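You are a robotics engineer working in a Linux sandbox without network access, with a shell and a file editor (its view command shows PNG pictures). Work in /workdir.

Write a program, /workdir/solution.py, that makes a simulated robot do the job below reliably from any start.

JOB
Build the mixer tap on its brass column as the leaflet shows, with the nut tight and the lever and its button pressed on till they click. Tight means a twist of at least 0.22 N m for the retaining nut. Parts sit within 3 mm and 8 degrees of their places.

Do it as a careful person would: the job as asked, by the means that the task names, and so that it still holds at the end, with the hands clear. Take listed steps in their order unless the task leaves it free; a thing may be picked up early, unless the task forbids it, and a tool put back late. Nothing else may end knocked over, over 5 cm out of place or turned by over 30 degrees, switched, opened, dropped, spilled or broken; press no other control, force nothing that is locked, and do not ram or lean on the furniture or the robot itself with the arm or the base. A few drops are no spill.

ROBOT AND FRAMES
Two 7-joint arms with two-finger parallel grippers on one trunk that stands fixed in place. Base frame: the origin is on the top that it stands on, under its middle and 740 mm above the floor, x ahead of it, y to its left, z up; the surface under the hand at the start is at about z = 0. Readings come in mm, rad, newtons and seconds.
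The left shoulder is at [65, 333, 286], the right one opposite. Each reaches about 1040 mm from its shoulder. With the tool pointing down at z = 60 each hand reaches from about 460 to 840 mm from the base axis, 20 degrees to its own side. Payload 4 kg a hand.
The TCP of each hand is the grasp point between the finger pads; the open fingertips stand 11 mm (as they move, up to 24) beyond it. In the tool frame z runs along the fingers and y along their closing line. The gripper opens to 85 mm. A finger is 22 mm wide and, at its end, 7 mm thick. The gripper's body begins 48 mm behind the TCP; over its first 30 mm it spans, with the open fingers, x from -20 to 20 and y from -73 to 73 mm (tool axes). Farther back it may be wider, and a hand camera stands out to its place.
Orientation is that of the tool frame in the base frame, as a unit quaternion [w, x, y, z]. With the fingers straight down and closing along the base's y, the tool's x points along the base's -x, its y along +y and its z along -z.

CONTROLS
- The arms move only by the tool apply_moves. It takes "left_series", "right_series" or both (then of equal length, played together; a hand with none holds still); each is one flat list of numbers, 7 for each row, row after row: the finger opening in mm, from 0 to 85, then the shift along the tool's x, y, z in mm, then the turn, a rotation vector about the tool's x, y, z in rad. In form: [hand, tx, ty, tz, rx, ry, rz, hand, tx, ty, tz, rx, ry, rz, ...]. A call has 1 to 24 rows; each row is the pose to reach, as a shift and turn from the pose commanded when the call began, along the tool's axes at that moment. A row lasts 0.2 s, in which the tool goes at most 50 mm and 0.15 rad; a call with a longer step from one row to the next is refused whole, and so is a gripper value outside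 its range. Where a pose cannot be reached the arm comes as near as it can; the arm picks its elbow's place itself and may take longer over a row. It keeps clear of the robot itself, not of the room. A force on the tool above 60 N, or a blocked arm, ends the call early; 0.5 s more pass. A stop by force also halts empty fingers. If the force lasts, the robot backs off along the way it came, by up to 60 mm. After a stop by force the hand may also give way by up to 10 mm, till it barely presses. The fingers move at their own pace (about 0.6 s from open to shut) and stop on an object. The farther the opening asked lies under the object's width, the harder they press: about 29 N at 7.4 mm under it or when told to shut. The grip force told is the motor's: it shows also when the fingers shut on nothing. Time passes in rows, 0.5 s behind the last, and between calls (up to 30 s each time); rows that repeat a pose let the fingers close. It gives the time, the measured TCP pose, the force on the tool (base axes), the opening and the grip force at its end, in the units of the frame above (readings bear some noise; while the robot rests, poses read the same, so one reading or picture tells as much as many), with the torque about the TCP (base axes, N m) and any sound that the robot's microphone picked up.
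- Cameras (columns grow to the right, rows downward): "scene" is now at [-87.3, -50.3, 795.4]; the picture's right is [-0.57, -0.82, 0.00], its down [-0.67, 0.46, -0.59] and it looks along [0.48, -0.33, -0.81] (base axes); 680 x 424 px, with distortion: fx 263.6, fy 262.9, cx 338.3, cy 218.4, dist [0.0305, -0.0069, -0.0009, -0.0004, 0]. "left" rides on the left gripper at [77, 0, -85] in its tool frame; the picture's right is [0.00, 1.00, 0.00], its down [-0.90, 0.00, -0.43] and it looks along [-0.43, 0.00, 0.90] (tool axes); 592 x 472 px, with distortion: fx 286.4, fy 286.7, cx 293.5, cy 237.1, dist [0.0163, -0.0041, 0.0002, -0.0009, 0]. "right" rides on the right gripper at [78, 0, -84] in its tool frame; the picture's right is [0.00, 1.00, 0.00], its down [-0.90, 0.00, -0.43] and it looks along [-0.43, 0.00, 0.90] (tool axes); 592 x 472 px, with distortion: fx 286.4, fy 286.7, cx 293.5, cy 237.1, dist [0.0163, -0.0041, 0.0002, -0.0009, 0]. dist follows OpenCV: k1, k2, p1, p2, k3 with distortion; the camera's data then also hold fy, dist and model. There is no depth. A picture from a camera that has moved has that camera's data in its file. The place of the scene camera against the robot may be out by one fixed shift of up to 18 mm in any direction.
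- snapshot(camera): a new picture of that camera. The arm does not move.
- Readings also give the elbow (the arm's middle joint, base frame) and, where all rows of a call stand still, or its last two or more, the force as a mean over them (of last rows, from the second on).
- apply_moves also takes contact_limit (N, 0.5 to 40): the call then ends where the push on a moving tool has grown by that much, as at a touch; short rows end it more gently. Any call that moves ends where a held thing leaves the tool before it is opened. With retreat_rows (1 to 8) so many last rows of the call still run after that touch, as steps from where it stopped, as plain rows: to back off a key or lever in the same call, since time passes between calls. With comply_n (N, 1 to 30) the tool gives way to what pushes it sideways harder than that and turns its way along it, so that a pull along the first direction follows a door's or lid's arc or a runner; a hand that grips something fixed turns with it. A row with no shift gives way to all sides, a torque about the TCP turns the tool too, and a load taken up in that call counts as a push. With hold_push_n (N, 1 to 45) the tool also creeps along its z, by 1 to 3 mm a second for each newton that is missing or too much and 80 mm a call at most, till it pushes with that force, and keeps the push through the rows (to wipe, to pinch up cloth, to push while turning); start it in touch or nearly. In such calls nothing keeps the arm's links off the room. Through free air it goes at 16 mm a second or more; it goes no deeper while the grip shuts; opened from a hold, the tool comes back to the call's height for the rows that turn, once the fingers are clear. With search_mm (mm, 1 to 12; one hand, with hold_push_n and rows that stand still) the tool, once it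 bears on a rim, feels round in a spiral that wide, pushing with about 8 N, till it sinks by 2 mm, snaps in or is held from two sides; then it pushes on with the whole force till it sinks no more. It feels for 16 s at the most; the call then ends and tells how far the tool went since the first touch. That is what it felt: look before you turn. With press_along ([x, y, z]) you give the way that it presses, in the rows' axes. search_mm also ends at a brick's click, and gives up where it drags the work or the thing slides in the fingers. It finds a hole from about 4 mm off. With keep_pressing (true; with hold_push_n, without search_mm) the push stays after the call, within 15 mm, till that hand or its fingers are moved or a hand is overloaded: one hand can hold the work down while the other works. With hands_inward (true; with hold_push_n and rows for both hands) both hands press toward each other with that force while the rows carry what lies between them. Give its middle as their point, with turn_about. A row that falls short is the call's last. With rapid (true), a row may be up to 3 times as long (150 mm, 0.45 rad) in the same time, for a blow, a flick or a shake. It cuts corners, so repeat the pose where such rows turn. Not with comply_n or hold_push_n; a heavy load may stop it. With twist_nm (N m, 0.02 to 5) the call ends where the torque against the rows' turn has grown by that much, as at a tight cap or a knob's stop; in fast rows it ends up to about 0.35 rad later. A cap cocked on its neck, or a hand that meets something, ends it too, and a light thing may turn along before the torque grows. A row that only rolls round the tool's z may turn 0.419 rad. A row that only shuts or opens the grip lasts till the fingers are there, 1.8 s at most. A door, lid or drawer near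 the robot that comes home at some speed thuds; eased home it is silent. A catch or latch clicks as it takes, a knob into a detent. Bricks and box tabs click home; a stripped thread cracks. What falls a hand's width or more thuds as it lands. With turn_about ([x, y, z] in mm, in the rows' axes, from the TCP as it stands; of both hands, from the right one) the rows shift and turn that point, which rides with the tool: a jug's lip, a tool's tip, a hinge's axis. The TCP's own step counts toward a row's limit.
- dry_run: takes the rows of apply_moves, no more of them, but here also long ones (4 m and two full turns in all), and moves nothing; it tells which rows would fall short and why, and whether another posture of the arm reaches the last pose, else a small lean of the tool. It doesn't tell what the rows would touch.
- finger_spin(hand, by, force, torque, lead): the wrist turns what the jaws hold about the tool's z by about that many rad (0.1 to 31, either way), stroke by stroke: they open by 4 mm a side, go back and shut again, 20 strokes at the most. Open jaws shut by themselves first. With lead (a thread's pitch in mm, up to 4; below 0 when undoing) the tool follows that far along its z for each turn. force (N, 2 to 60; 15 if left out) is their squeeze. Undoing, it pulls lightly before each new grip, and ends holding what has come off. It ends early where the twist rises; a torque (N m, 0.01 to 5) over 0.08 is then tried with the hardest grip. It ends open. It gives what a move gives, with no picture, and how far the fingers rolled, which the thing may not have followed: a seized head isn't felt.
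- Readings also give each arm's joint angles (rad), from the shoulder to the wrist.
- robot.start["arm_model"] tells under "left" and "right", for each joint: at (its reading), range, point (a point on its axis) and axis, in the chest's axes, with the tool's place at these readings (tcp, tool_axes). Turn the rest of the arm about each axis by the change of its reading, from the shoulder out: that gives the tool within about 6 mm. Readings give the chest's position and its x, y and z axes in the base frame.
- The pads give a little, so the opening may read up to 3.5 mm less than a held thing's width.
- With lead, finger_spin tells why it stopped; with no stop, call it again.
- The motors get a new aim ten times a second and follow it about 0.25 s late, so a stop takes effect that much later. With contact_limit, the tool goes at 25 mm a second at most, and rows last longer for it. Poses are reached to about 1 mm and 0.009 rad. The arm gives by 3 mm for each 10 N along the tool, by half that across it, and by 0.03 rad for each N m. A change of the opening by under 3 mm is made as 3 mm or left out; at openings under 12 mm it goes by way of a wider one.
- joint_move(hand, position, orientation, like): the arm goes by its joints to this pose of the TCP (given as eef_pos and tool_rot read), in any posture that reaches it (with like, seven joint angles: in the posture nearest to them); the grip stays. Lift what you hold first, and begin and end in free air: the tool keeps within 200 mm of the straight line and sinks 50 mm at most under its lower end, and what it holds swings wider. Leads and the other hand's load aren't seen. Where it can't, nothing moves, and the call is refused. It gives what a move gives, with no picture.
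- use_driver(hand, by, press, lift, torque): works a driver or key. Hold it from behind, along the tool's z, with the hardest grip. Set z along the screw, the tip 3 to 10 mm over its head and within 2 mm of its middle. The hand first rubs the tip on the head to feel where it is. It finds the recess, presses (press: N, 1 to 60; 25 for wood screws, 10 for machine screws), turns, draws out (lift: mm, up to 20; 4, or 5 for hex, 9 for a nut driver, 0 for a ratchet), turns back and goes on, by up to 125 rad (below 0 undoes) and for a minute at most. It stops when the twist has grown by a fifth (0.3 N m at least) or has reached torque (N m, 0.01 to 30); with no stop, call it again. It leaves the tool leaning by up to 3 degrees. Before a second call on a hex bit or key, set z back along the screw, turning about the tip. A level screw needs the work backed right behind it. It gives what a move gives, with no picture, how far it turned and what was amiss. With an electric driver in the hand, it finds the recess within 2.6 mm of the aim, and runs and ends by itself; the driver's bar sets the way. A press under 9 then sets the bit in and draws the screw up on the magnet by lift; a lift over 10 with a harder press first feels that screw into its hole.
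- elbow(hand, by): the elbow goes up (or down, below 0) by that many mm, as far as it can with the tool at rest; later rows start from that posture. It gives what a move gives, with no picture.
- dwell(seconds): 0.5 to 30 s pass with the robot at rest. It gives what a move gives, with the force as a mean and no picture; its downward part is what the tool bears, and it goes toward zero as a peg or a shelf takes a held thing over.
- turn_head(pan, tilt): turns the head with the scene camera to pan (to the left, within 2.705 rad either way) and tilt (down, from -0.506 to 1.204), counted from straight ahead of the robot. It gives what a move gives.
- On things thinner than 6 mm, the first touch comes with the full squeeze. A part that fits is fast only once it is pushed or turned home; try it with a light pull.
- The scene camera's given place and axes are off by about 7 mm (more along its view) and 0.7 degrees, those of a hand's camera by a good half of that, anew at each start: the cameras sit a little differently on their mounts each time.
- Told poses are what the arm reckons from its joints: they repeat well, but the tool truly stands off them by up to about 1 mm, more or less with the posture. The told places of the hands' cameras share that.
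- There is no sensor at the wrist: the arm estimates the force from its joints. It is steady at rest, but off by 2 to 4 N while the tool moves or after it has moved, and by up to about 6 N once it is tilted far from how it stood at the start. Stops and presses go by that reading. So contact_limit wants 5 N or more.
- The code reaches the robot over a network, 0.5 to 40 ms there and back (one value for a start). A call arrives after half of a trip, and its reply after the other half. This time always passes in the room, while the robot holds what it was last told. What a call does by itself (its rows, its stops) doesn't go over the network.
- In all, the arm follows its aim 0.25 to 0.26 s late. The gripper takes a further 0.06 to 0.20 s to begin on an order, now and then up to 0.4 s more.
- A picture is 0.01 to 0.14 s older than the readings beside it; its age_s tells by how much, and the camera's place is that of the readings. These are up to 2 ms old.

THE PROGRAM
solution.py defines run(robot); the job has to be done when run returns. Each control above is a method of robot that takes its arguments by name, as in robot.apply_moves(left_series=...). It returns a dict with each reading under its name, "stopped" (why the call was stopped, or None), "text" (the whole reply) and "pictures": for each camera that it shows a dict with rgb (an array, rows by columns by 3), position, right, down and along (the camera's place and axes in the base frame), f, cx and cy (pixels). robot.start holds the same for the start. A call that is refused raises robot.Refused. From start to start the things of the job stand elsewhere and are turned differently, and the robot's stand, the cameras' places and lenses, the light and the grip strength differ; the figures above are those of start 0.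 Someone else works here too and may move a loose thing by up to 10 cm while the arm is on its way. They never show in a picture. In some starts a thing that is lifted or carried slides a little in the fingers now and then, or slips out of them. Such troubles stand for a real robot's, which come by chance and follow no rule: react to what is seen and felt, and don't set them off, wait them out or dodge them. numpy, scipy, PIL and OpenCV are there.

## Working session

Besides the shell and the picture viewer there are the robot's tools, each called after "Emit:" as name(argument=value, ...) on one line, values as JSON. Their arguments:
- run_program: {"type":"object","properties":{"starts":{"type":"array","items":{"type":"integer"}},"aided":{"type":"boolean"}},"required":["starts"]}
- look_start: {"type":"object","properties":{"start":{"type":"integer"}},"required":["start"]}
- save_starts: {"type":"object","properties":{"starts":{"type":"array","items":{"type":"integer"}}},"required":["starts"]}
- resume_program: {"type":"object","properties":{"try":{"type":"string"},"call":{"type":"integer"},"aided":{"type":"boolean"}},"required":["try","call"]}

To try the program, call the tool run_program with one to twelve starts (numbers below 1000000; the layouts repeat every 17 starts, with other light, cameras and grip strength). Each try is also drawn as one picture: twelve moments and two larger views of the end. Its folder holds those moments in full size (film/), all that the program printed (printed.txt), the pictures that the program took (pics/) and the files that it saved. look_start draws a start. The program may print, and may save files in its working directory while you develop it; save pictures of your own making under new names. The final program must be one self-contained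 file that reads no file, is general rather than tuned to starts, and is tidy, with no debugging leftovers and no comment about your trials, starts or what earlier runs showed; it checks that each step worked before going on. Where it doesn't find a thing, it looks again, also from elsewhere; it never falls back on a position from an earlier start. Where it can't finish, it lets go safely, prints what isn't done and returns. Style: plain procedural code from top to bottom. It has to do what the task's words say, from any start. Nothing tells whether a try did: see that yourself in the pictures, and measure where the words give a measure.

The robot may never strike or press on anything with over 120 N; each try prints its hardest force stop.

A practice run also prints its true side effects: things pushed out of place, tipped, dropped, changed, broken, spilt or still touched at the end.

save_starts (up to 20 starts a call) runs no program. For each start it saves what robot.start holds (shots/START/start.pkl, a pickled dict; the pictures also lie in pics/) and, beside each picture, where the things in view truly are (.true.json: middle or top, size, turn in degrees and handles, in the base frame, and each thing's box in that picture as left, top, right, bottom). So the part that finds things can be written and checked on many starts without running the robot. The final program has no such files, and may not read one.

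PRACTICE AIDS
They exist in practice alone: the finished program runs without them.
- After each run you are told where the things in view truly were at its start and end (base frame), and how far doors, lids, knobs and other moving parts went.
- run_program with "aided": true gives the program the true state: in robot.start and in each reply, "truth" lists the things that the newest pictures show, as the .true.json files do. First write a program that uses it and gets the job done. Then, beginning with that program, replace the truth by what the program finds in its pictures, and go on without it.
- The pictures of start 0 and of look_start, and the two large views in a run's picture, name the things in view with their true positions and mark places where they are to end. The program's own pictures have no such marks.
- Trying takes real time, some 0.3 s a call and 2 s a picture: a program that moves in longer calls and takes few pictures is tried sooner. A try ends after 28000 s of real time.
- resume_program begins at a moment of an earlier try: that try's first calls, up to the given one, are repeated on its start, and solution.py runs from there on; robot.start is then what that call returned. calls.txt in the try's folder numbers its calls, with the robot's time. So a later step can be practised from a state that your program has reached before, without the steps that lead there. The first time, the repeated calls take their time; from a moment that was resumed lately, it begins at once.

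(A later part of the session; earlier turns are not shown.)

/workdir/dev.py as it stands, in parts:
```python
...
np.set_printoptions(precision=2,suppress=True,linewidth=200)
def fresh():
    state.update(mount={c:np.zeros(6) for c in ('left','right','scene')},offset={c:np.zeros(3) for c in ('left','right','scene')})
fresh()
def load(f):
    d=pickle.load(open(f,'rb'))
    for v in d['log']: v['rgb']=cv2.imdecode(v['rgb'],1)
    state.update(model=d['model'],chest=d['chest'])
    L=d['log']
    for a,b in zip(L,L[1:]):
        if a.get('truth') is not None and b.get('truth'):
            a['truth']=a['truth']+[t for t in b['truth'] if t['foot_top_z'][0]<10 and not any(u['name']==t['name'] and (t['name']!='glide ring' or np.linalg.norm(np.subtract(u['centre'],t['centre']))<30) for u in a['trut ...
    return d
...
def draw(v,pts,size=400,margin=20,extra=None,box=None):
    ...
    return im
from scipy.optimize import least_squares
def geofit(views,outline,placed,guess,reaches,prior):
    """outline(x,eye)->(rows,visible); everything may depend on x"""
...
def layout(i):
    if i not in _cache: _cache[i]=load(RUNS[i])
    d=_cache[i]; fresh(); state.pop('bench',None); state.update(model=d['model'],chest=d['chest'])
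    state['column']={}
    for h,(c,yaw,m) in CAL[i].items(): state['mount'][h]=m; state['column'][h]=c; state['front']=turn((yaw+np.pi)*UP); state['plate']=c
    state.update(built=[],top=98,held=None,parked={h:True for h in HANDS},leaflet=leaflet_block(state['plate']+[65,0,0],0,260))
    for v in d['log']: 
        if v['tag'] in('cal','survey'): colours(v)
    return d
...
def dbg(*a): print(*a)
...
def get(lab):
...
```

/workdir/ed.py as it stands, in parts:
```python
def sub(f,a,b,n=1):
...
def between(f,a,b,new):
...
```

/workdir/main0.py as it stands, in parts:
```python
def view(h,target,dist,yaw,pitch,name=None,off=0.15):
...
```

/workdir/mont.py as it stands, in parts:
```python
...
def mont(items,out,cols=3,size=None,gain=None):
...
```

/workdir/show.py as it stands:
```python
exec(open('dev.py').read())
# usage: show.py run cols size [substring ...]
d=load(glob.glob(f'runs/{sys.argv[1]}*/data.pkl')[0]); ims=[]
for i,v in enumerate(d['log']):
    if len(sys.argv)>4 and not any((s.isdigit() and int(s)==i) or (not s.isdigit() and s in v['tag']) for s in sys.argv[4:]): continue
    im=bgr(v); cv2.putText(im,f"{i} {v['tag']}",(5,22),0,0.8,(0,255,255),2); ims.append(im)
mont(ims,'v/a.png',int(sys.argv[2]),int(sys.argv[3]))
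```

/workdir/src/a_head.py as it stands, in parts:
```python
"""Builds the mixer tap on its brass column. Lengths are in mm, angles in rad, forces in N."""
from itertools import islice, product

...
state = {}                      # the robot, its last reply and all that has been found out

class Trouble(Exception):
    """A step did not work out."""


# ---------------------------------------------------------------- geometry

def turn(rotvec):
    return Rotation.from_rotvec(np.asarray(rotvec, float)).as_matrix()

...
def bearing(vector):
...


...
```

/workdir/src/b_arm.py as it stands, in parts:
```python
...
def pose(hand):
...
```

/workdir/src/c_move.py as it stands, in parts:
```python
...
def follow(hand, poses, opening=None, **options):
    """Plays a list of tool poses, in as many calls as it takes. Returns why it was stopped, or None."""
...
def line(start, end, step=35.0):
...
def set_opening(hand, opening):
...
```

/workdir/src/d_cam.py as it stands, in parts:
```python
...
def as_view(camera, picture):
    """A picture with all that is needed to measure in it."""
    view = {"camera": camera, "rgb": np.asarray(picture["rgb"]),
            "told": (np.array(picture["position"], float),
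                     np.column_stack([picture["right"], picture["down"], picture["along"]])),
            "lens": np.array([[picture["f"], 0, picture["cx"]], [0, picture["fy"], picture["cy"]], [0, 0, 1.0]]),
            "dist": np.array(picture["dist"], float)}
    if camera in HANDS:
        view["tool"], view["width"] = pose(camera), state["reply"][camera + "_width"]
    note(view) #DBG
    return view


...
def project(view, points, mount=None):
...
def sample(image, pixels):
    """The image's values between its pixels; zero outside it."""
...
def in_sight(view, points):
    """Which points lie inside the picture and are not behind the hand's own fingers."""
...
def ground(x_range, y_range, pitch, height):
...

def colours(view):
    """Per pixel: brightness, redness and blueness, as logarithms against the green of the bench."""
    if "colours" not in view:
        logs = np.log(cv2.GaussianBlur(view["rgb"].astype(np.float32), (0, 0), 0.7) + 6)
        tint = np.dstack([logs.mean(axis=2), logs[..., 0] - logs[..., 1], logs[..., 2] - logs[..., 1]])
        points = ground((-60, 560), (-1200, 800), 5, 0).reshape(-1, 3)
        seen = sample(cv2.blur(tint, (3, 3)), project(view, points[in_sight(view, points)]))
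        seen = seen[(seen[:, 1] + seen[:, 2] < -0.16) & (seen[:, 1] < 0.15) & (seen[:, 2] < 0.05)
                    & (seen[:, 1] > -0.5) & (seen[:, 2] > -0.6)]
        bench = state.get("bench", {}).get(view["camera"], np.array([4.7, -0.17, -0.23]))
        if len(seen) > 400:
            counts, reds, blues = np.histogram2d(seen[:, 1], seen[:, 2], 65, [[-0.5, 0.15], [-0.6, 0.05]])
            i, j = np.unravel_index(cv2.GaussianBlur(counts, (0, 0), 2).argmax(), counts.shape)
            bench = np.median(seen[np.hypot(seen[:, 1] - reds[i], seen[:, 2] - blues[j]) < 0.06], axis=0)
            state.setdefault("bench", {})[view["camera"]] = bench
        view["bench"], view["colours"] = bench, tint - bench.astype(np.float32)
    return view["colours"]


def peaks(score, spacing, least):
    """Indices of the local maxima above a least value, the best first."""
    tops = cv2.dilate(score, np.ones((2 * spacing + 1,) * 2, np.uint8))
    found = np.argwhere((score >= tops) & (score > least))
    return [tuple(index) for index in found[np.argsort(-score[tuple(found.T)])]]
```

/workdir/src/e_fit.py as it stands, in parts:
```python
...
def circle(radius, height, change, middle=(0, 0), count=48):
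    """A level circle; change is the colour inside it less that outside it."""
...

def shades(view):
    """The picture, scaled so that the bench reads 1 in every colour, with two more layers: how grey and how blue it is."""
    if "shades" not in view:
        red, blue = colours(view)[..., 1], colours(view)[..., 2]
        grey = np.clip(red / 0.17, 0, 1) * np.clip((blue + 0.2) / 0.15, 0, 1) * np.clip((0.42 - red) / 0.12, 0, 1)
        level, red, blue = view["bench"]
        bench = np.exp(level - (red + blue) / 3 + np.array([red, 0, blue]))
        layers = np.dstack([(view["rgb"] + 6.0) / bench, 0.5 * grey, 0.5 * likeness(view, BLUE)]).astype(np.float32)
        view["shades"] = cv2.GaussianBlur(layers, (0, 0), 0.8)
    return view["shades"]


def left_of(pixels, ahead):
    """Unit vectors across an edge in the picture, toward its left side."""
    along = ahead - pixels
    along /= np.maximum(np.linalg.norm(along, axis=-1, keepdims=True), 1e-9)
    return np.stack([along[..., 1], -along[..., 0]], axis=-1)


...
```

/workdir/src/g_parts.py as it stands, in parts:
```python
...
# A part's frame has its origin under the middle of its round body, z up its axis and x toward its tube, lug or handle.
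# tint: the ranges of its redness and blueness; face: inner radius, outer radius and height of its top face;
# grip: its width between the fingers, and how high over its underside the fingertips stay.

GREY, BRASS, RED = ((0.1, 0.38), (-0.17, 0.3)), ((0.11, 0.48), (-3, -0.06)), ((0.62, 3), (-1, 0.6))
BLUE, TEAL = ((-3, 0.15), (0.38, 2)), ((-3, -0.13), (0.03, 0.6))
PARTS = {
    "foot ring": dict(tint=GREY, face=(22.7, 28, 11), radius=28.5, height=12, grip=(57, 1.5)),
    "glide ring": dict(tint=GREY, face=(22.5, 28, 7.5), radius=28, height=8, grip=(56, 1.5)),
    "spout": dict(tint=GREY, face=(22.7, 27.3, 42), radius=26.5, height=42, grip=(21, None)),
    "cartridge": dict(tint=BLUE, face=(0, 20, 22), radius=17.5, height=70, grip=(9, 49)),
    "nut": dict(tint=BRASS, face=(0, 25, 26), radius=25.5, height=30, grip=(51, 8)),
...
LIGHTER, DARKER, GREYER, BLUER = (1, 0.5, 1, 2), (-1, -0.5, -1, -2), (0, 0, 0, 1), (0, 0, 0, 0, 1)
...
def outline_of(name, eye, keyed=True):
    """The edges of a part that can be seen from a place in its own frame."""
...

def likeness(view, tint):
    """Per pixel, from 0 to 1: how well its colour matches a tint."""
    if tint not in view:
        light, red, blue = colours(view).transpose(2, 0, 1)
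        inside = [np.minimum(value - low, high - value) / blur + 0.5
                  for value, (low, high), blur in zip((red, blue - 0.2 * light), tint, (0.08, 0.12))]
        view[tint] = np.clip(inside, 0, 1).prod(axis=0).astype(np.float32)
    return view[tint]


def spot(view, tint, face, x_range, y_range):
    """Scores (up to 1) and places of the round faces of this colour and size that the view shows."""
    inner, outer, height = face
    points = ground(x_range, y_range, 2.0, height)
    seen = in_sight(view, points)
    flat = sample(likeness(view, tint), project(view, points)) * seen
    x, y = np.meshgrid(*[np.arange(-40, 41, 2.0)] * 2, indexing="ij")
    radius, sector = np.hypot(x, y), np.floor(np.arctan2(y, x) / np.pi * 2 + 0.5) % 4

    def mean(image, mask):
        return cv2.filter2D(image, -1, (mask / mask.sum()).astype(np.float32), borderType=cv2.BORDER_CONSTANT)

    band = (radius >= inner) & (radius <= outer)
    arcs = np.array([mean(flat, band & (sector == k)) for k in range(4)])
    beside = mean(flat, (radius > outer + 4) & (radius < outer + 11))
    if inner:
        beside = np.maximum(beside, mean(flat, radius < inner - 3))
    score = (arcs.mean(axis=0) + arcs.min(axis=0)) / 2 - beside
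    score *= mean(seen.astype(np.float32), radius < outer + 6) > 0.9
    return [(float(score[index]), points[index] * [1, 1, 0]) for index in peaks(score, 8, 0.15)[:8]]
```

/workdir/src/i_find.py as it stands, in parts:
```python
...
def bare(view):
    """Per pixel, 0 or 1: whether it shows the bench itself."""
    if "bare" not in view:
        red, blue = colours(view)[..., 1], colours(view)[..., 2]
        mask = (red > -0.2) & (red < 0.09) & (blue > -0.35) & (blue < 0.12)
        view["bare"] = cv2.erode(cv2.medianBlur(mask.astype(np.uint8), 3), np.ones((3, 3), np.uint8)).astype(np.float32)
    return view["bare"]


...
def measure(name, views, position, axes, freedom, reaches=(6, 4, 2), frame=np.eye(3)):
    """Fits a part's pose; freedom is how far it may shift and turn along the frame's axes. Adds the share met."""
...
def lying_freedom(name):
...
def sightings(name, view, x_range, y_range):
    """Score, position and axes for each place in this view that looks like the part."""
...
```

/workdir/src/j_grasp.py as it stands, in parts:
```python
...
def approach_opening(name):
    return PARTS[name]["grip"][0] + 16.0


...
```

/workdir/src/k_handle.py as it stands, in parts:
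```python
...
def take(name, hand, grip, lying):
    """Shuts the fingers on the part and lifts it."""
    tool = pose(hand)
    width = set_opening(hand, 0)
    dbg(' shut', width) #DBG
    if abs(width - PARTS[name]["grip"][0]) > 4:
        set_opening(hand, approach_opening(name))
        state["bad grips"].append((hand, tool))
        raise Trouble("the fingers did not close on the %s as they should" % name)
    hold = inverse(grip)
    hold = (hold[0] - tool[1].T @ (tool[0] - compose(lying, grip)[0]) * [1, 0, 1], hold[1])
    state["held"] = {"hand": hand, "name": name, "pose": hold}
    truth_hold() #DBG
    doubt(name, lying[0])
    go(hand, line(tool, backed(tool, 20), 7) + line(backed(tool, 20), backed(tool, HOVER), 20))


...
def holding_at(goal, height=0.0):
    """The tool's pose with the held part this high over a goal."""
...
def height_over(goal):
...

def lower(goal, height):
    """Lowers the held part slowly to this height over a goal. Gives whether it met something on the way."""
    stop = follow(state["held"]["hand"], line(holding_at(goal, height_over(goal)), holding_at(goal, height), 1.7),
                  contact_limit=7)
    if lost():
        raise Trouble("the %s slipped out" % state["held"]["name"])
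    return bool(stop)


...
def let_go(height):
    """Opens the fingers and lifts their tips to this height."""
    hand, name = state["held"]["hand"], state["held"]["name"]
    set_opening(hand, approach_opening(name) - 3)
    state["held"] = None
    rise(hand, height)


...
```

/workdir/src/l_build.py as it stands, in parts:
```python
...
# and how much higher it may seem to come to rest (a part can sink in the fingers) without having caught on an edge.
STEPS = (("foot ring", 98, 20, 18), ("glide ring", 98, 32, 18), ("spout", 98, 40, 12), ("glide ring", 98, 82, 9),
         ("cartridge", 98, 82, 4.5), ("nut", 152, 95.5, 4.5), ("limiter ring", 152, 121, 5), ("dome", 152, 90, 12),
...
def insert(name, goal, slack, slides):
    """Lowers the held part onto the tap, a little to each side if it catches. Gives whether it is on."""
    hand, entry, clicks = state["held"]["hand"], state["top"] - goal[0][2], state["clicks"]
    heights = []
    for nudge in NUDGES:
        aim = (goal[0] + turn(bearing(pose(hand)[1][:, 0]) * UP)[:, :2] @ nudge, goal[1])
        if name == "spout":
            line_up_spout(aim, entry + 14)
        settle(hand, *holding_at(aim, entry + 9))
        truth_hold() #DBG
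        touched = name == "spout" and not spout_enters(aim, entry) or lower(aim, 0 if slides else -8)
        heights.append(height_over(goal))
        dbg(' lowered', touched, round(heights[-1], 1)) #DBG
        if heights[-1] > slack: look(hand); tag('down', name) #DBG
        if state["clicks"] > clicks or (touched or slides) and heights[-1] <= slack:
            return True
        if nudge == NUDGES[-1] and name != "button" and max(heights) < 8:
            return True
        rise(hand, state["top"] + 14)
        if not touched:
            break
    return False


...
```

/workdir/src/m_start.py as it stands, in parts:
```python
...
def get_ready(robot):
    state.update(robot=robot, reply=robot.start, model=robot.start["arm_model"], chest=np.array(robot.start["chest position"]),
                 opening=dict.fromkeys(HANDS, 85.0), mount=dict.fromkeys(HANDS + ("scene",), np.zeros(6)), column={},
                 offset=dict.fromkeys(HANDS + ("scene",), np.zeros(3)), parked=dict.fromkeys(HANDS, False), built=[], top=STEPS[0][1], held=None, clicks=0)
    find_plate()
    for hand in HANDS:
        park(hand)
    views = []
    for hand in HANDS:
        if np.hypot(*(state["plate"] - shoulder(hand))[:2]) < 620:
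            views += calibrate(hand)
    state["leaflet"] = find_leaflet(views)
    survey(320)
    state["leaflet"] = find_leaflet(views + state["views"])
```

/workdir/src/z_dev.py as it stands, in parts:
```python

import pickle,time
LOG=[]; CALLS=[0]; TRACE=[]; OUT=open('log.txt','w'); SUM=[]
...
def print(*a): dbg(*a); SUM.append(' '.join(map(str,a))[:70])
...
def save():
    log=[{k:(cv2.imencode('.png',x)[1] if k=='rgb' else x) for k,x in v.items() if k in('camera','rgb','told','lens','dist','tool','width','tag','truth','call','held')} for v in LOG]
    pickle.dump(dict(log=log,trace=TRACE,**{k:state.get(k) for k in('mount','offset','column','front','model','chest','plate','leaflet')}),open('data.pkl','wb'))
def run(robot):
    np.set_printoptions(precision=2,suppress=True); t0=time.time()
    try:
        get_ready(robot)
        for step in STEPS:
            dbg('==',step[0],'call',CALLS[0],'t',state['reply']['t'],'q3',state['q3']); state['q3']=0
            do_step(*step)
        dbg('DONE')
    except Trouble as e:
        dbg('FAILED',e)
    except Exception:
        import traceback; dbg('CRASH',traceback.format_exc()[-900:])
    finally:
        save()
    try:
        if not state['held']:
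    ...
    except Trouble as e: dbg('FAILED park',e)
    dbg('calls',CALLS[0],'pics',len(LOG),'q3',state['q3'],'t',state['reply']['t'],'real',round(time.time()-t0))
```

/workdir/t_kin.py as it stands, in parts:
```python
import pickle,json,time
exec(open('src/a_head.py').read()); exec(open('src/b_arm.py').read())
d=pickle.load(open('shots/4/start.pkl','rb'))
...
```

```bash
cd /workdir && dmesg 2>/dev/null | grep -i -E "oom|killed" | tail -5; free -m; cat runs/029_start115/log.txt | sed -n '8,100p' | cut -c1-130
```

```text
               total        used        free      shared  buff/cache   available
Mem:            3984         355        3627          13         227        3628
Swap:              0           0           0
  T lying [0.1 0.1 0. ] tilt 0 0 
 shut 58.0
  T hold [ 0.3 -0.8  0.2] tilt 0 0 
  T hold [ 0.  -0.1  0.7] tilt 0 1 
 lowered False -0.1
== glide ring call 89 t 129.7 q3 1.569
 inspect glide ring [ 240. -396.    0.] ['0.57 [ 265. -488.]']
untwist right [-1.1  0.2 -1.3  1.7  0.2  1.4 -0.3]
 inspect glide ring [ 265. -488.    0.] ['0.84 [ 265. -487.]']
 plan right True 0.8 tilt 0.0 [-0.  0. 21.]
 hover [ 0.1 -0.3  0. ] 0.7
 footness 9.73 0.168 0.068
  T lying [ 0.2 -0.2  0. ] tilt 0 0 
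 shut 55.9
  T hold [ 0.6 -0.7 -0.5] tilt 0 0 
  SLID 107 apply_moves [-0.   0.1 -5.5] tilt 0 z [120.0, 128.0] w 55.6
  T hold [ 0.2 -0.2 -6. ] tilt 0 0 
 lowered False -0.3
== spout call 113 t 223.9 q3 1.628
 inspect spout [ 316. -152.    6.] ['0.57 [ 314. -152.]']
 plan right True 2.3 tilt 0.2 [57. -2. 43.]
 hover [ 1.3  0.8 -3.6] 0.71
  T lying [-0.3  0.2  1.3] tilt 12 13 yaw 0
 shut 20.8
  T hold [-0.1 -0.1  1.5] tilt 12 13 yaw -0
  hub [-0.2 -2.3] [-0.5  0.6] 0.45
  hub [ 0.1 -0. ] [-0.1 -0.9] 0.58
  T hold [-0.5 -0.2 -1.5] tilt 0 2 yaw -0
  hub [1.6 3.8] [-6.4  2. ] 0.31
  lag -2.7
  hub [-0.1  0.5] [-0.1 -0.1] 0.48
  lag 0.4
 lowered True 8.5
== glide ring call 141 t 345.1 q3 0.702
 inspect glide ring [281.  29.   0.] ['0.67 [281.  29.]']
 plan right True 0.3 tilt 0.0 [-0. -0. 21.]
 hover [-0.2 -0.2  0. ] 0.53
 footness 9.67 0.117 0.018
  T lying [0.7 0.  0. ] tilt 0 0 
 shut 55.9
  T hold [-0.5  0.3 -0.2] tilt 0 0 
  T hold [0.5 0.  0.2] tilt 0 0 
 lowered True 0.8
== cartridge call 162 t 453.1 q3 0.702
 inspect cartridge [ 311. -302.   -0.] ['0.44 [ 310. -302.]']
 plan right True 1.6 tilt 0.1 [ 0.  1. 74.]
 hover [ 0.1 -0.  -0. ] 0.91
  T lying [ 0.  -0.4  0. ] tilt 0 0 yaw -0
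 shut 8.8
  T hold [ 0.4 -0.1 -0.1] tilt 0 0 yaw -0
  STOP 174 apply_moves stopped in row 1 (right hand): the held thing left the tool; the commanded pose is now the measured one
Trying again, since the right arm was stopped on its way: stopped in row 1 (right hand): the held thing left the tool; the command
 inspect cartridge [ 316. -307.    0.] ['0.48 [ 315. -307.]']
 plan right True 1.5 tilt 0.1 [ 0.  1. 74.]
 hover [-0.1 -0.1 -0. ] 0.93
  T lying [-0.4  0.3 -0. ] tilt 0 0 yaw 2
 shut 9.1
  T hold [-0.8  0.3 -0.1] tilt 0 0 yaw 1
  T hold [-0.4  0.1 -0.1] tilt 0 1 yaw 1
 lowered True -0.2
== nut call 195 t 532.5 q3 0.702
 inspect nut [ 180. -614.    0.] ['0.85 [ 180. -614.]']
 plan right True 1.2 tilt 0.0 [ 0.  0. 28.]
 hover [-0.1 -0.2  0. ] 0.73
  T lying [-0.2 -0.2  0.1] tilt 0 0 
 shut 50.7
  T hold [-0.1 -0.1 -0.1] tilt 0 0 
  T hold [0.5 0.5 0.5] tilt 0 1 
 lowered True 0.5
 spin None 12.008 5 -2.1 
 spin the twist at the wrist rose to the torque asked for 6.912 5 -3.4 
 spin the twist at the wrist rose to the torque asked for 0.017 2 -3.7 
== limiter ring call 228 t 774.1 q3 0.939
 inspect limiter ring [ 240. -269.    0.] ['0.94 [ 239. -269.]']
 plan right True 3.4 tilt 0.3 [ 3.  0. 27.]
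 hover [-0.1  0.4  0. ] 0.98
  T lying [-0.7  0.1  0. ] tilt 0 0 
 shut 33.5
  T hold [ 0.3 -0.1 -0.1] tilt 0 0 
  T hold [ 0.4  0.3 -0.4] tilt 1 1 
 lowered True 0.4
== dome call 250 t 840.9 q3 0.698
 inspect dome [ 257. -498.   -0.] []
 inspect dome [269.  40.   0.] []
 inspect dome [ 449. -645.   -0.] []
 inspect dome [280.   8.   0.] []
 inspect dome [ 261. -448.   -0.] []
untwist right [-1.1  0.5 -1.6  1.7  0.5  1.5 -0.6]
 inspect dome [ 449. -645.    0.] []
 inspect dome [ 449. -645.   -0.] ['0.78 [ 450. -644.]']
 plan right True 0.0 tilt 0.0 [-0.  0. 31.]
 hover [-0.   0.1  0. ] 0.93
  T lying [ 0.7 -0.3  0. ] tilt 0 0 
```

```bash
cd /workdir && cat runs/029_start115/log.txt | sed -n '101,140p' | cut -c1-130; python3 - <<'E'
import pickle
d=pickle.load(open('runs/029_start115/data.pkl','rb'))
last=None
for i,v in enumerate(d['log']):
    for t in v['truth'] or []:
        if t['name']=='swivel spout' and (t['centre'],t['yaw'])!=last: last=(t['centre'],t['yaw']); print(i,v['tag'],v['call'],last,t['tilt'])
print([(i,v['tag']) for i,v in enumerate(d['log']) if 'dome' in v['tag'] or 'lever' in v['tag']])
E
```

```text
 shut 59.5
  T hold [ 0.1 -0.2  0.1] tilt 0 0 
  T hold [ 0.7 -0.6  0.6] tilt 0 0 
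 lowered True 1.1
== lever call 364 t 1042.4 q3 1.758
 inspect lever [ 482. -379.   -0.] ['0.63 [ 483. -380.]']
 plan right True 12.4 tilt 0.0 [ 0. -0. 28.]
 hover [0.2 1.  0. ] 0.65
  T lying [-0.2  0.2  0. ] tilt 0 0 yaw 0
 shut 41.6
  T hold [-1.3 -2.3 -0.7] tilt 0 0 yaw -2
  T hold [-1.7  1.6  0.4] tilt 0 1 yaw -2
 lowered True 11.7
  T hold [-2.2  1.1  0.2] tilt 0 1 yaw -2
 lowered True 13.8
  T hold [-1.9  1.7  0.9] tilt 0 1 yaw -2
 lowered True -0.9
 touch -0.4 0
  HEARD 403 snap
 pressed -1.4 1
== button call 404 t 1109.7 q3 0.785
 inspect button [ 275. -584.   -0.] ['0.97 [ 275. -584.]']
 plan right True 0.0 tilt 0.0 [-0.  0. 29.]
 hover [-0.   0.1 -0. ] 0.92
  T lying [0.1 0.7 0. ] tilt 0 0 
 shut 17.9
  T hold [0.7 0.1 0. ] tilt 0 2 
  T hold [ 0.8 -0.4  0.6] tilt 0 1 
 lowered True 0.7
  HEARD 429 snap
 touch -0.3 2
 pressed -0.5 2
DONE
calls 435 pics 85 q3 0.761 t 1158.8 real 3514
0  0 ([235.0, -156.0, 28.0], -87.0) 13
29 spout held 128 ([312.0, -435.0, 161.0], -90.0) 1
30 spout held 131 ([311.0, -435.0, 150.0], -91.0) 3
31 spout held 135 ([311.0, -435.0, 129.0], -90.0) 2
32 spout held 137 ([311.0, -435.0, 110.0], -90.0) 2
33 spout left 141 ([311.0, -435.0, 86.0], -90.0) 2
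36 glide ring left 162 ([311.0, -432.0, 78.0], -92.0) 2
[(48, 'dome inspect'), (49, 'dome inspect'), (50, 'dome inspect'), (51, 'dome inspect'), (52, 'dome inspect'), (61, 'dome inspect'), (74, 'dome inspect'), (75, 'dome hover'), (76, 'dome left'), (77, 'lever inspect'), (78, 'lever hover'), (79, 'lever down'), (80, 'lever down'), (81, 'lever left')]
```

```bash
cd /workdir && export OMP_NUM_THREADS=1 && python3 - <<'E'
exec(open('dev.py').read())
d=get('29_115')
for e in d['trace']:
    if 368<=e['call']<=384 and e['name']!='snapshot':
        tool,w,f,tq,g=e['right']; t=[t for t in e['truth'] or [] if t['name']=='tap lever']
        print(e['call'],e['name'],e['t'],tool[0],'yaw %.1f'%np.degrees(bearing(tool[1][:,0])),w,f,g,t and (t[0]['centre'],t[0]['yaw']),(e['stopped'] or '')[:50])
for i in (77,78): print([(t['centre'],t['yaw']) for t in d['log'][i]['truth'] if t['name']=='tap lever'])
E
python3 show.py 029_start115 4 400 50 61 74 75 77 78 79 80
```

```text
369 apply_moves 1054.1 [ 483.  -379.6  125.1] yaw 58.7 58.5 [0.2, 2.0, -1.8] 0.0 [] 
370 apply_moves 1055.0 [ 482.  -379.5  103.1] yaw 58.6 58.5 [-0.8, 0.6, -1.7] 0.0 [] 
372 apply_moves 1059.5 [ 484.7 -379.4   29.2] yaw 58.6 58.0 [1.3, 1.7, 0.2] 0.0 [] 
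373 apply_moves 1060.6 [ 484.4 -379.4   29.2] yaw 58.4 58.0 [3.8, 2.8, 2.0] 0.1 [] 
374 apply_moves 1062.2 [ 483.4 -379.    28.6] yaw 58.5 58.5 [4.5, 3.9, 2.5] 0.0 [] 
375 apply_moves 1063.3 [ 481.9 -380.3   26.9] yaw 58.3 58.8 [5.3, 3.8, 0.6] 0.1 [] 
376 apply_moves 1065.0 [ 479.  -381.8   26.2] yaw 58.4 41.6 [-0.6, 0.5, 0.6] 26.3 [] 
377 apply_moves 1066.8 [ 481.7 -379.7  101.6] yaw 58.4 41.6 [0.5, 1.1, -4.3] 25.9 ([483.0, -414.0, 92.0], -1.0) 
379 apply_moves 1071.2 [ 384.1 -434.8  193.7] yaw -28.4 41.6 [0.4, 0.5, -2.5] 25.9 ([350.0, -438.0, 184.0], -88.0) 
380 apply_moves 1072.3 [ 384.4 -434.8  188.3] yaw -28.9 41.6 [-0.3, 2.1, -3.0] 26.0 ([350.0, -437.0, 179.0], -88.0) 
381 apply_moves 1073.4 [ 385.  -433.9  187.6] yaw -28.9 41.6 [-0.8, 1.6, -3.1] 25.4 ([351.0, -437.0, 178.0], -88.0) 
382 apply_moves 1074.5 [ 384.4 -434.7  188.3] yaw -28.9 41.6 [-0.5, 1.1, -2.4] 25.9 ([350.0, -438.0, 179.0], -88.0) 
383 apply_moves 1077.3 [ 383.6 -434.2  176. ] yaw -28.9 41.6 [-0.1, 1.2, -2.3] 25.6 ([349.0, -437.0, 167.0], -88.0) stopped in row 10 (right hand): the force on the t
[([481.0, -417.0, 17.0], -3.0)]
[([481.0, -417.0, 17.0], -3.0)]
```

View /workdir/v/a.png

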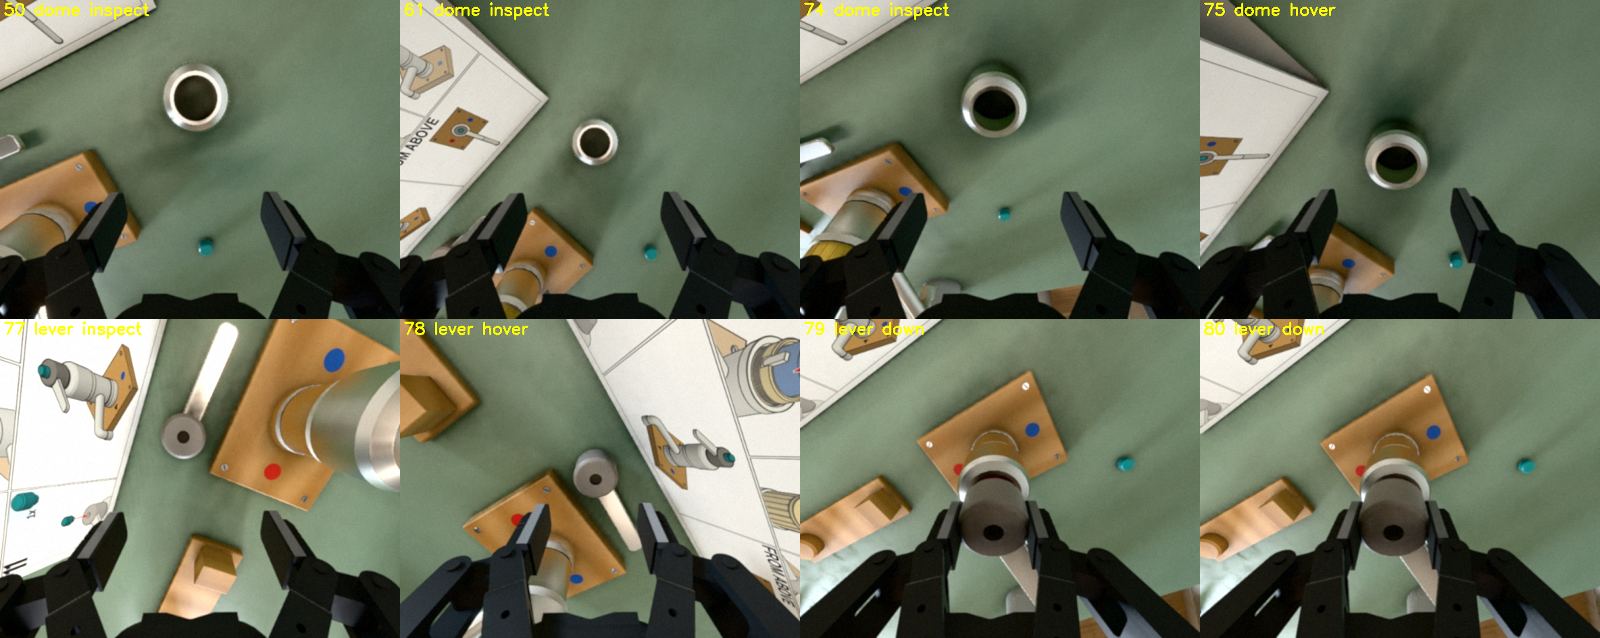

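```bash
cd /workdir && export OMP_NUM_THREADS=1 && python3 - <<'E'
exec(open('dev.py').read())
d=get('29_115'); ims=[]
for i in (50,61,74):
    v=d['log'][i]; print(v['bench'] if 'bench' in v else colours(v) is None or v['bench'])
    print(i,[(round(s,2),p) for s,p in spot(v,GREY,PARTS['dome']['face'],(350,550),(-750,-550))],[(round(s,2),p) for s,p,_ in sightings('dome',v,(350,550),(-750,-550))])
    p,A,met=measure('dome',[v],np.array([449.5,-644,0]),np.eye(3),lying_freedom('dome'),(5,3,2)); print(p,met)
    ims.append(draw(v,p+outline_of('dome',np.ones(3))[:,:3],400,15))
    ring=p+circle(23,42,LIGHTER,count=12)[:,:3]; print(sample(colours(v),project(v,ring)).T)
mont(ims,'v/a.png',3,400)
E
```

```text
[ 4.75 -0.15 -0.21]
50 [(0.22, array([ 448., -644.,    0.]))] [(0.17, array([ 449.35, -644.15,    0.01]))]
[ 449.35 -644.15    0.01] 0.7708333333333334
[[0.33 0.48 0.45 0.59 0.8  0.02 0.1  0.49 0.65 0.66 0.5  0.1 ]
 [0.2  0.2  0.19 0.13 0.13 0.24 0.25 0.13 0.13 0.14 0.14 0.17]
 [0.11 0.1  0.11 0.21 0.21 0.05 0.03 0.15 0.18 0.17 0.15 0.08]]
[ 4.74 -0.15 -0.2 ]
61 [(0.19, array([ 450., -644.,    0.]))] [(0.15, array([ 449.15, -644.26,    0.  ]))]
[ 449.16 -644.26    0.  ] 0.7916666666666666
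[[ 0.38  0.48  0.39  0.63  0.74 -0.06  0.11  0.48  0.63  0.64  0.52  0.22]
 [ 0.19  0.2   0.2   0.14  0.12  0.23  0.24  0.15  0.13  0.13  0.15  0.17]
 [ 0.11  0.1   0.11  0.2   0.21  0.04  0.01  0.15  0.17  0.17  0.16  0.1 ]]
[ 4.74 -0.15 -0.21]
74 [(0.87, array([ 450., -644.,    0.]))] [(0.78, array([ 449.67, -644.32,    0.01]))]
[ 449.68 -644.33    0.01] 0.90625
[[ 0.39  0.42  0.38  0.81  0.16 -0.01  0.05  0.21  0.64  0.63  0.49  0.25]
 [ 0.19  0.2   0.13  0.14  0.17  0.15  0.2   0.17  0.12  0.12  0.13  0.16]
 [ 0.12  0.11  0.19  0.21  0.07  0.01  0.    0.11  0.19  0.19  0.17  0.14]]
```

View /workdir/v/a.png

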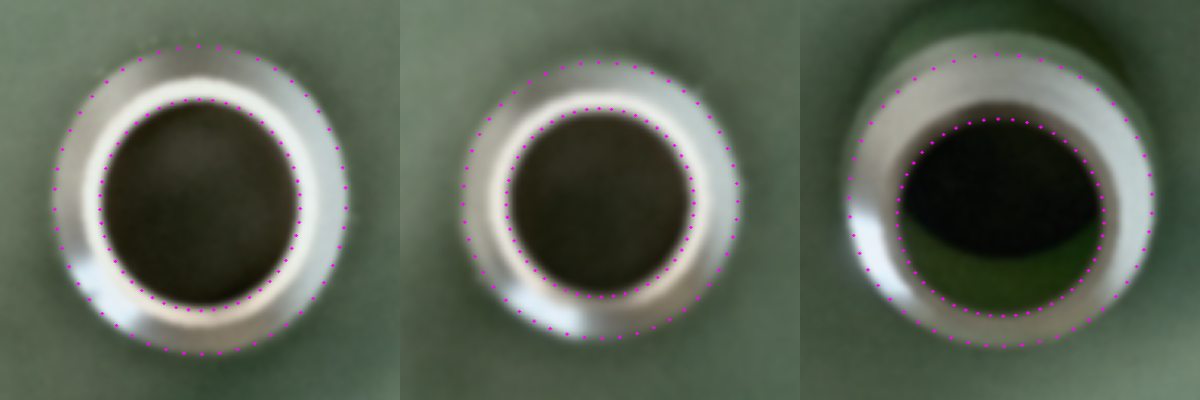

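```bash
cd /workdir && export OMP_NUM_THREADS=1 && python3 - <<'E'
from ed import *
sub('a_head.py','from itertools import','from functools import lru_cache\nfrom itertools import')
sub('a_head.py','from scipy.optimize import least_squares\n','')
sub('a_head.py','''class Trouble(Exception):
    """A step did not work out."""
''','''class Trouble(Exception):
    """A step did not work out."""


class View(dict):
    """A picture and its camera's data; it is hashable so that what is worked out from it can be kept for a while."""
    __hash__ = object.__hash__
''')
sub('d_cam.py','''    view = {"camera": camera, "rgb": np.asarray(picture["rgb"]),
            "told": (np.array(picture["position"], float),
                     np.column_stack([picture["right"], picture["down"], picture["along"]])),
            "lens": np.array([[picture["f"], 0, picture["cx"]], [0, picture["fy"], picture["cy"]], [0, 0, 1.0]]),
            "dist": np.array(picture["dist"], float)}
''','''    view = View(camera=camera, rgb=np.asarray(picture["rgb"]), dist=np.array(picture["dist"], float),
                told=(np.array(picture["position"], float),
                      np.column_stack([picture["right"], picture["down"], picture["along"]])),
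                lens=np.array([[picture["f"], 0, picture["cx"]], [0, picture["fy"], picture["cy"]], [0, 0, 1.0]]))
''')
between('d_cam.py','def colours(','def peaks(','''def bench_colour(view, logs):
    """The commonest green on the bench in this view or, if it shows too little, in the camera's last one."""
    points = ground((-60, 560), (-1200, 800), 5, 0).reshape(-1, 3)
    seen = sample(cv2.blur(logs, (3, 3)), project(view, points[in_sight(view, points)]))
    red, blue = seen[:, 1], seen[:, 2]
    seen = seen[(red + blue < -0.16) & (red > -0.5) & (red < 0.15) & (blue > -0.6) & (blue < 0.05)]
    if len(seen) > 400:
        counts, reds, blues = np.histogram2d(seen[:, 1], seen[:, 2], 65, [[-0.5, 0.15], [-0.6, 0.05]])
        i, j = np.unravel_index(cv2.GaussianBlur(counts, (0, 0), 2).argmax(), counts.shape)
        state["bench"][view["camera"]] = np.median(seen[np.hypot(seen[:, 1] - reds[i], seen[:, 2] - blues[j]) < 0.06], axis=0)
    return state["bench"].get(view["camera"], np.float32([4.7, -0.17, -0.23]))


@lru_cache(2)
def colours(view):
    """Per pixel: brightness, redness and blueness, as logarithms against the green of the bench."""
    logs = np.log(cv2.GaussianBlur(view["rgb"].astype(np.float32), (0, 0), 0.7) + 6)
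    logs = np.dstack([logs.mean(axis=2), logs[..., 0] - logs[..., 1], logs[..., 2] - logs[..., 1]])
    if "bench" not in view:
        view["bench"] = bench_colour(view, logs)
    return logs - view["bench"]


''')
between('e_fit.py','def shades(','def left_of(','''@lru_cache(7)
def shades(view):
    """The picture, scaled so that the bench reads 1 in every colour, with two more layers: how grey and how blue it is."""
    _, red, blue = colours(view).transpose(2, 0, 1)
    grey = np.clip(red / 0.17, 0, 1) * np.clip((blue + 0.2) / 0.15, 0, 1) * np.clip((0.42 - red) / 0.12, 0, 1)
    level, red, blue = view["bench"]
    bench = np.exp(level - (red + blue) / 3 + np.float32([red, 0, blue]))
    layers = np.dstack([(view["rgb"] + np.float32(6)) / bench, 0.5 * grey, 0.5 * likeness(view, BLUE)])
    return cv2.GaussianBlur(layers, (0, 0), 0.8)


''')
between('g_parts.py','def likeness(','def spot(','''@lru_cache(3)
def likeness(view, tint):
    """Per pixel, from 0 to 1: how well its colour matches a tint."""
    light, red, blue = colours(view).transpose(2, 0, 1)
    inside = [np.minimum(value - low, high - value) / blur + 0.5
              for value, (low, high), blur in zip((red, blue - 0.2 * light, light), tint, (0.08, 0.12, 0.3))]
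    return np.clip(inside, 0, 1).prod(axis=0)


''')
sub('g_parts.py','((0.1, 0.38), (-0.17, 0.3)),','((0.1, 0.38), (-0.17, 0.3), (-0.75, 9)),')
sub('g_parts.py','the ranges of its redness and blueness;','the ranges of its redness, blueness and perhaps brightness;')
sub('i_find.py','''np.ones((3, 3), np.uint8)).astype(np.float32)
    return view["bare"]''','''np.ones((3, 3), np.uint8))
    return view["bare"]''')
sub('m_start.py','column={},','column={}, bench={},')
sub('k_handle.py','''    tool = pose(hand)
    width = set_opening(hand, 0)
''','''    width = set_opening(hand, 0)
    tool = pose(hand)
''')
sub('j_grasp.py','''return PARTS[name]["grip"][0] + 16.0''','''return PARTS[name]["grip"][0] + (16.0 if name == "spout" else 12.0)''')
sub('k_handle.py','''set_opening(hand, approach_opening(name) - 3)''','''set_opening(hand, approach_opening(name))''')
sub('k_handle.py','''def lower(goal, height):
    """Lowers the held part slowly to this height over a goal. Gives whether it met something on the way."""
    stop = follow(state["held"]["hand"], line(holding_at(goal, height_over(goal)), holding_at(goal, height), 1.7),
                  contact_limit=7)''','''def lower(goal, height, force=7):
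    """Lowers the held part slowly to this height over a goal. Gives whether it met something on the way."""
    stop = follow(state["held"]["hand"], line(holding_at(goal, height_over(goal)), holding_at(goal, height), 1.7),
                  contact_limit=force)''')
sub('l_build.py','''        heights.append(height_over(goal))
''','''        for force in (11, 15):
            if 2 < height_over(goal) <= slack and state["clicks"] == clicks:
                dbg(' again', round(height_over(goal), 1)) #DBG
                lower(aim, 0 if slides else -3, force)
        heights.append(height_over(goal))
''')
sub('l_build.py','("spout", 98, 40, 12)','("spout", 98, 40, 30)')
sub('z_dev.py',"'real',round(time.time()-t0))","'real',round(time.time()-t0),'cpu',round(time.process_time()),'MB',resource.getrusage(0).ru_maxrss//1024)")
sub('z_dev.py',"import pickle,time","import pickle,time,resource")
sub('z_dev.py',"'truth','call','held')","'truth','call','held','bench')")
s=open('dev.py').read()
s=s.replace("state.pop('bench',None)","state['bench']={}").replace("    for v in d['log']: v['rgb']=cv2.imdecode(v['rgb'],1)\n","    d['log']=[View(v,rgb=cv2.imdecode(v['rgb'],1)) for v in d['log']]\n")
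s=s.replace("def fresh():\n","def fresh():\n    state.setdefault('bench',{})\n")
open('dev.py','w').write(s)
E
cat t_det.py t_detr.py
```

```text
exec(open('dev.py').read())
# close-view detection: true score and best false score
part=int(sys.argv[1]); want=sys.argv[2:]
res=[]
for k,(lab,d) in enumerate(all_runs()):
    if k%2!=part: continue
    for i,v in enumerate(d['log']):
        if v['camera'] not in state['column'] or not v.get('truth') or v.get('held') or v['tag'].endswith(('shut','hover','left')): continue
        eye=camera_pose(v)[0]
        if eye[2]>345 or eye[2]<170: continue
        state['built']=['spout'] if any(t['name']=='swivel spout' and abs(t['centre'][2]-78)<5 for t in v['truth']) else []
        for t in v['truth']:
            n=NAMES.get(t['name'])
            if not n or (want and n.split()[0] not in want) or t['foot_top_z'][0]>10 or t['tilt']>30: continue
            p,A=true_pose(t)
            if np.hypot(*(p-eye)[:2])>0.45*eye[2] or (n!='spout' and eye[2]>290): continue
            L=landmarks(n,(p,A))
            if not in_sight(v,L).all() or in_the_open(eye,L).mean()<0.8: continue
            f=sightings(n,v,*[(m-160,m+160) for m in p[:2]])
            same=[true_pose(u)[0] for u in v['truth'] if NAMES.get(u['name'])==n or (n.endswith(('t ring','e ring')) and u['name'] in('foot ring','glide ring'))]
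            tr=[e for e in f if np.hypot(*(e[1]-p)[:2])<8]; fa=[e for e in f if min(np.hypot(*(e[1]-q)[:2]) for q in same)>8]
            yaw=abs(wrap(bearing(tr[0][2][:,0])-bearing(A[:,0]))) if tr and n in KEYED else 0
            res.append((n,lab,i,tr[0][0] if tr else 0,fa[0][0] if fa else 0,np.hypot(*(tr[0][1]-p)[:2]) if tr else 0,yaw,np.hypot(*(p-eye)[:2])/eye[2],p))
pickle.dump(res,open(f'v/det{part}.pkl','wb'))
exec(open('dev.py').read())
lim=float(sys.argv[1]) if sys.argv[1:] else 9
R=sum([pickle.load(open(f'v/det{p}.pkl','rb')) for p in (0,1)],[])
for n in PARTS:
    r=[e for e in R if e[0]==n and e[7]<lim]
    if not r: continue
    print(n,len(r),'true',np.percentile([e[3] for e in r],[5,25,50]),'low',[f'{e[1]}:{e[2]} {e[3]:.2f}' for e in sorted(r,key=lambda e:e[3])[:5]],'\n    false',[f'{e[1]}:{e[2]} {e[4]:.2f}' for e in sorted(r,key=lambda e:-e[4])[:3]],'err',np.percentile([e[5] for e in r],[50,95]),'yaw',np.percentile([e[6] for e in r],[50,95,100]))
```

```bash
cd /workdir && ls && ls src && wc -l src/*.py
```

```text
cal.pkl
dev.py
ed.py
lib0.py
main0.py
mk.sh
mont.py
pics
runs
shots
show.py
solution.py
src
start0
t_cal.py
t_cal2.py
t_cart.sh
t_close.py
t_col.py
t_colr.py
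t_det.py
t_detr.py
t_e.py
t_fit2.py
t_geo.py
t_geo2.py
t_geo3.py
t_geo4.py
t_hold.py
t_kin.py
t_leads.py
t_lk.py
t_map.py
t_over.py
t_pix.py
t_pl.py
t_pl2.py
t_pl3.py
t_plan.py
t_ring.py
t_sight.py
t_slip.py
t_sp.py
t_sp2.py
t_spot.py
t_survey.py
t_tr.py
t_z.py
v
a_head.py
b_arm.py
c_move.py
d_cam.py
e_fit.py
f_plate.py
g_parts.py
h_room.py
i_find.py
j_grasp.py
k_handle.py
l_build.py
m_start.py
t1.py
t2.py
t3.py
t3lib.py
t4.py
z_dev.py
    72 src/a_head.py
    61 src/b_arm.py
   121 src/c_move.py
   120 src/d_cam.py
   132 src/e_fit.py
    53 src/f_plate.py
    92 src/g_parts.py
   138 src/h_room.py
   283 src/i_find.py
   109 src/j_grasp.py
   151 src/k_handle.py
   163 src/l_build.py
    70 src/m_start.py
    25 src/t1.py
    88 src/t2.py
    98 src/t3.py
    96 src/t3lib.py
   111 src/t4.py
    67 src/z_dev.py
  2050 total
```

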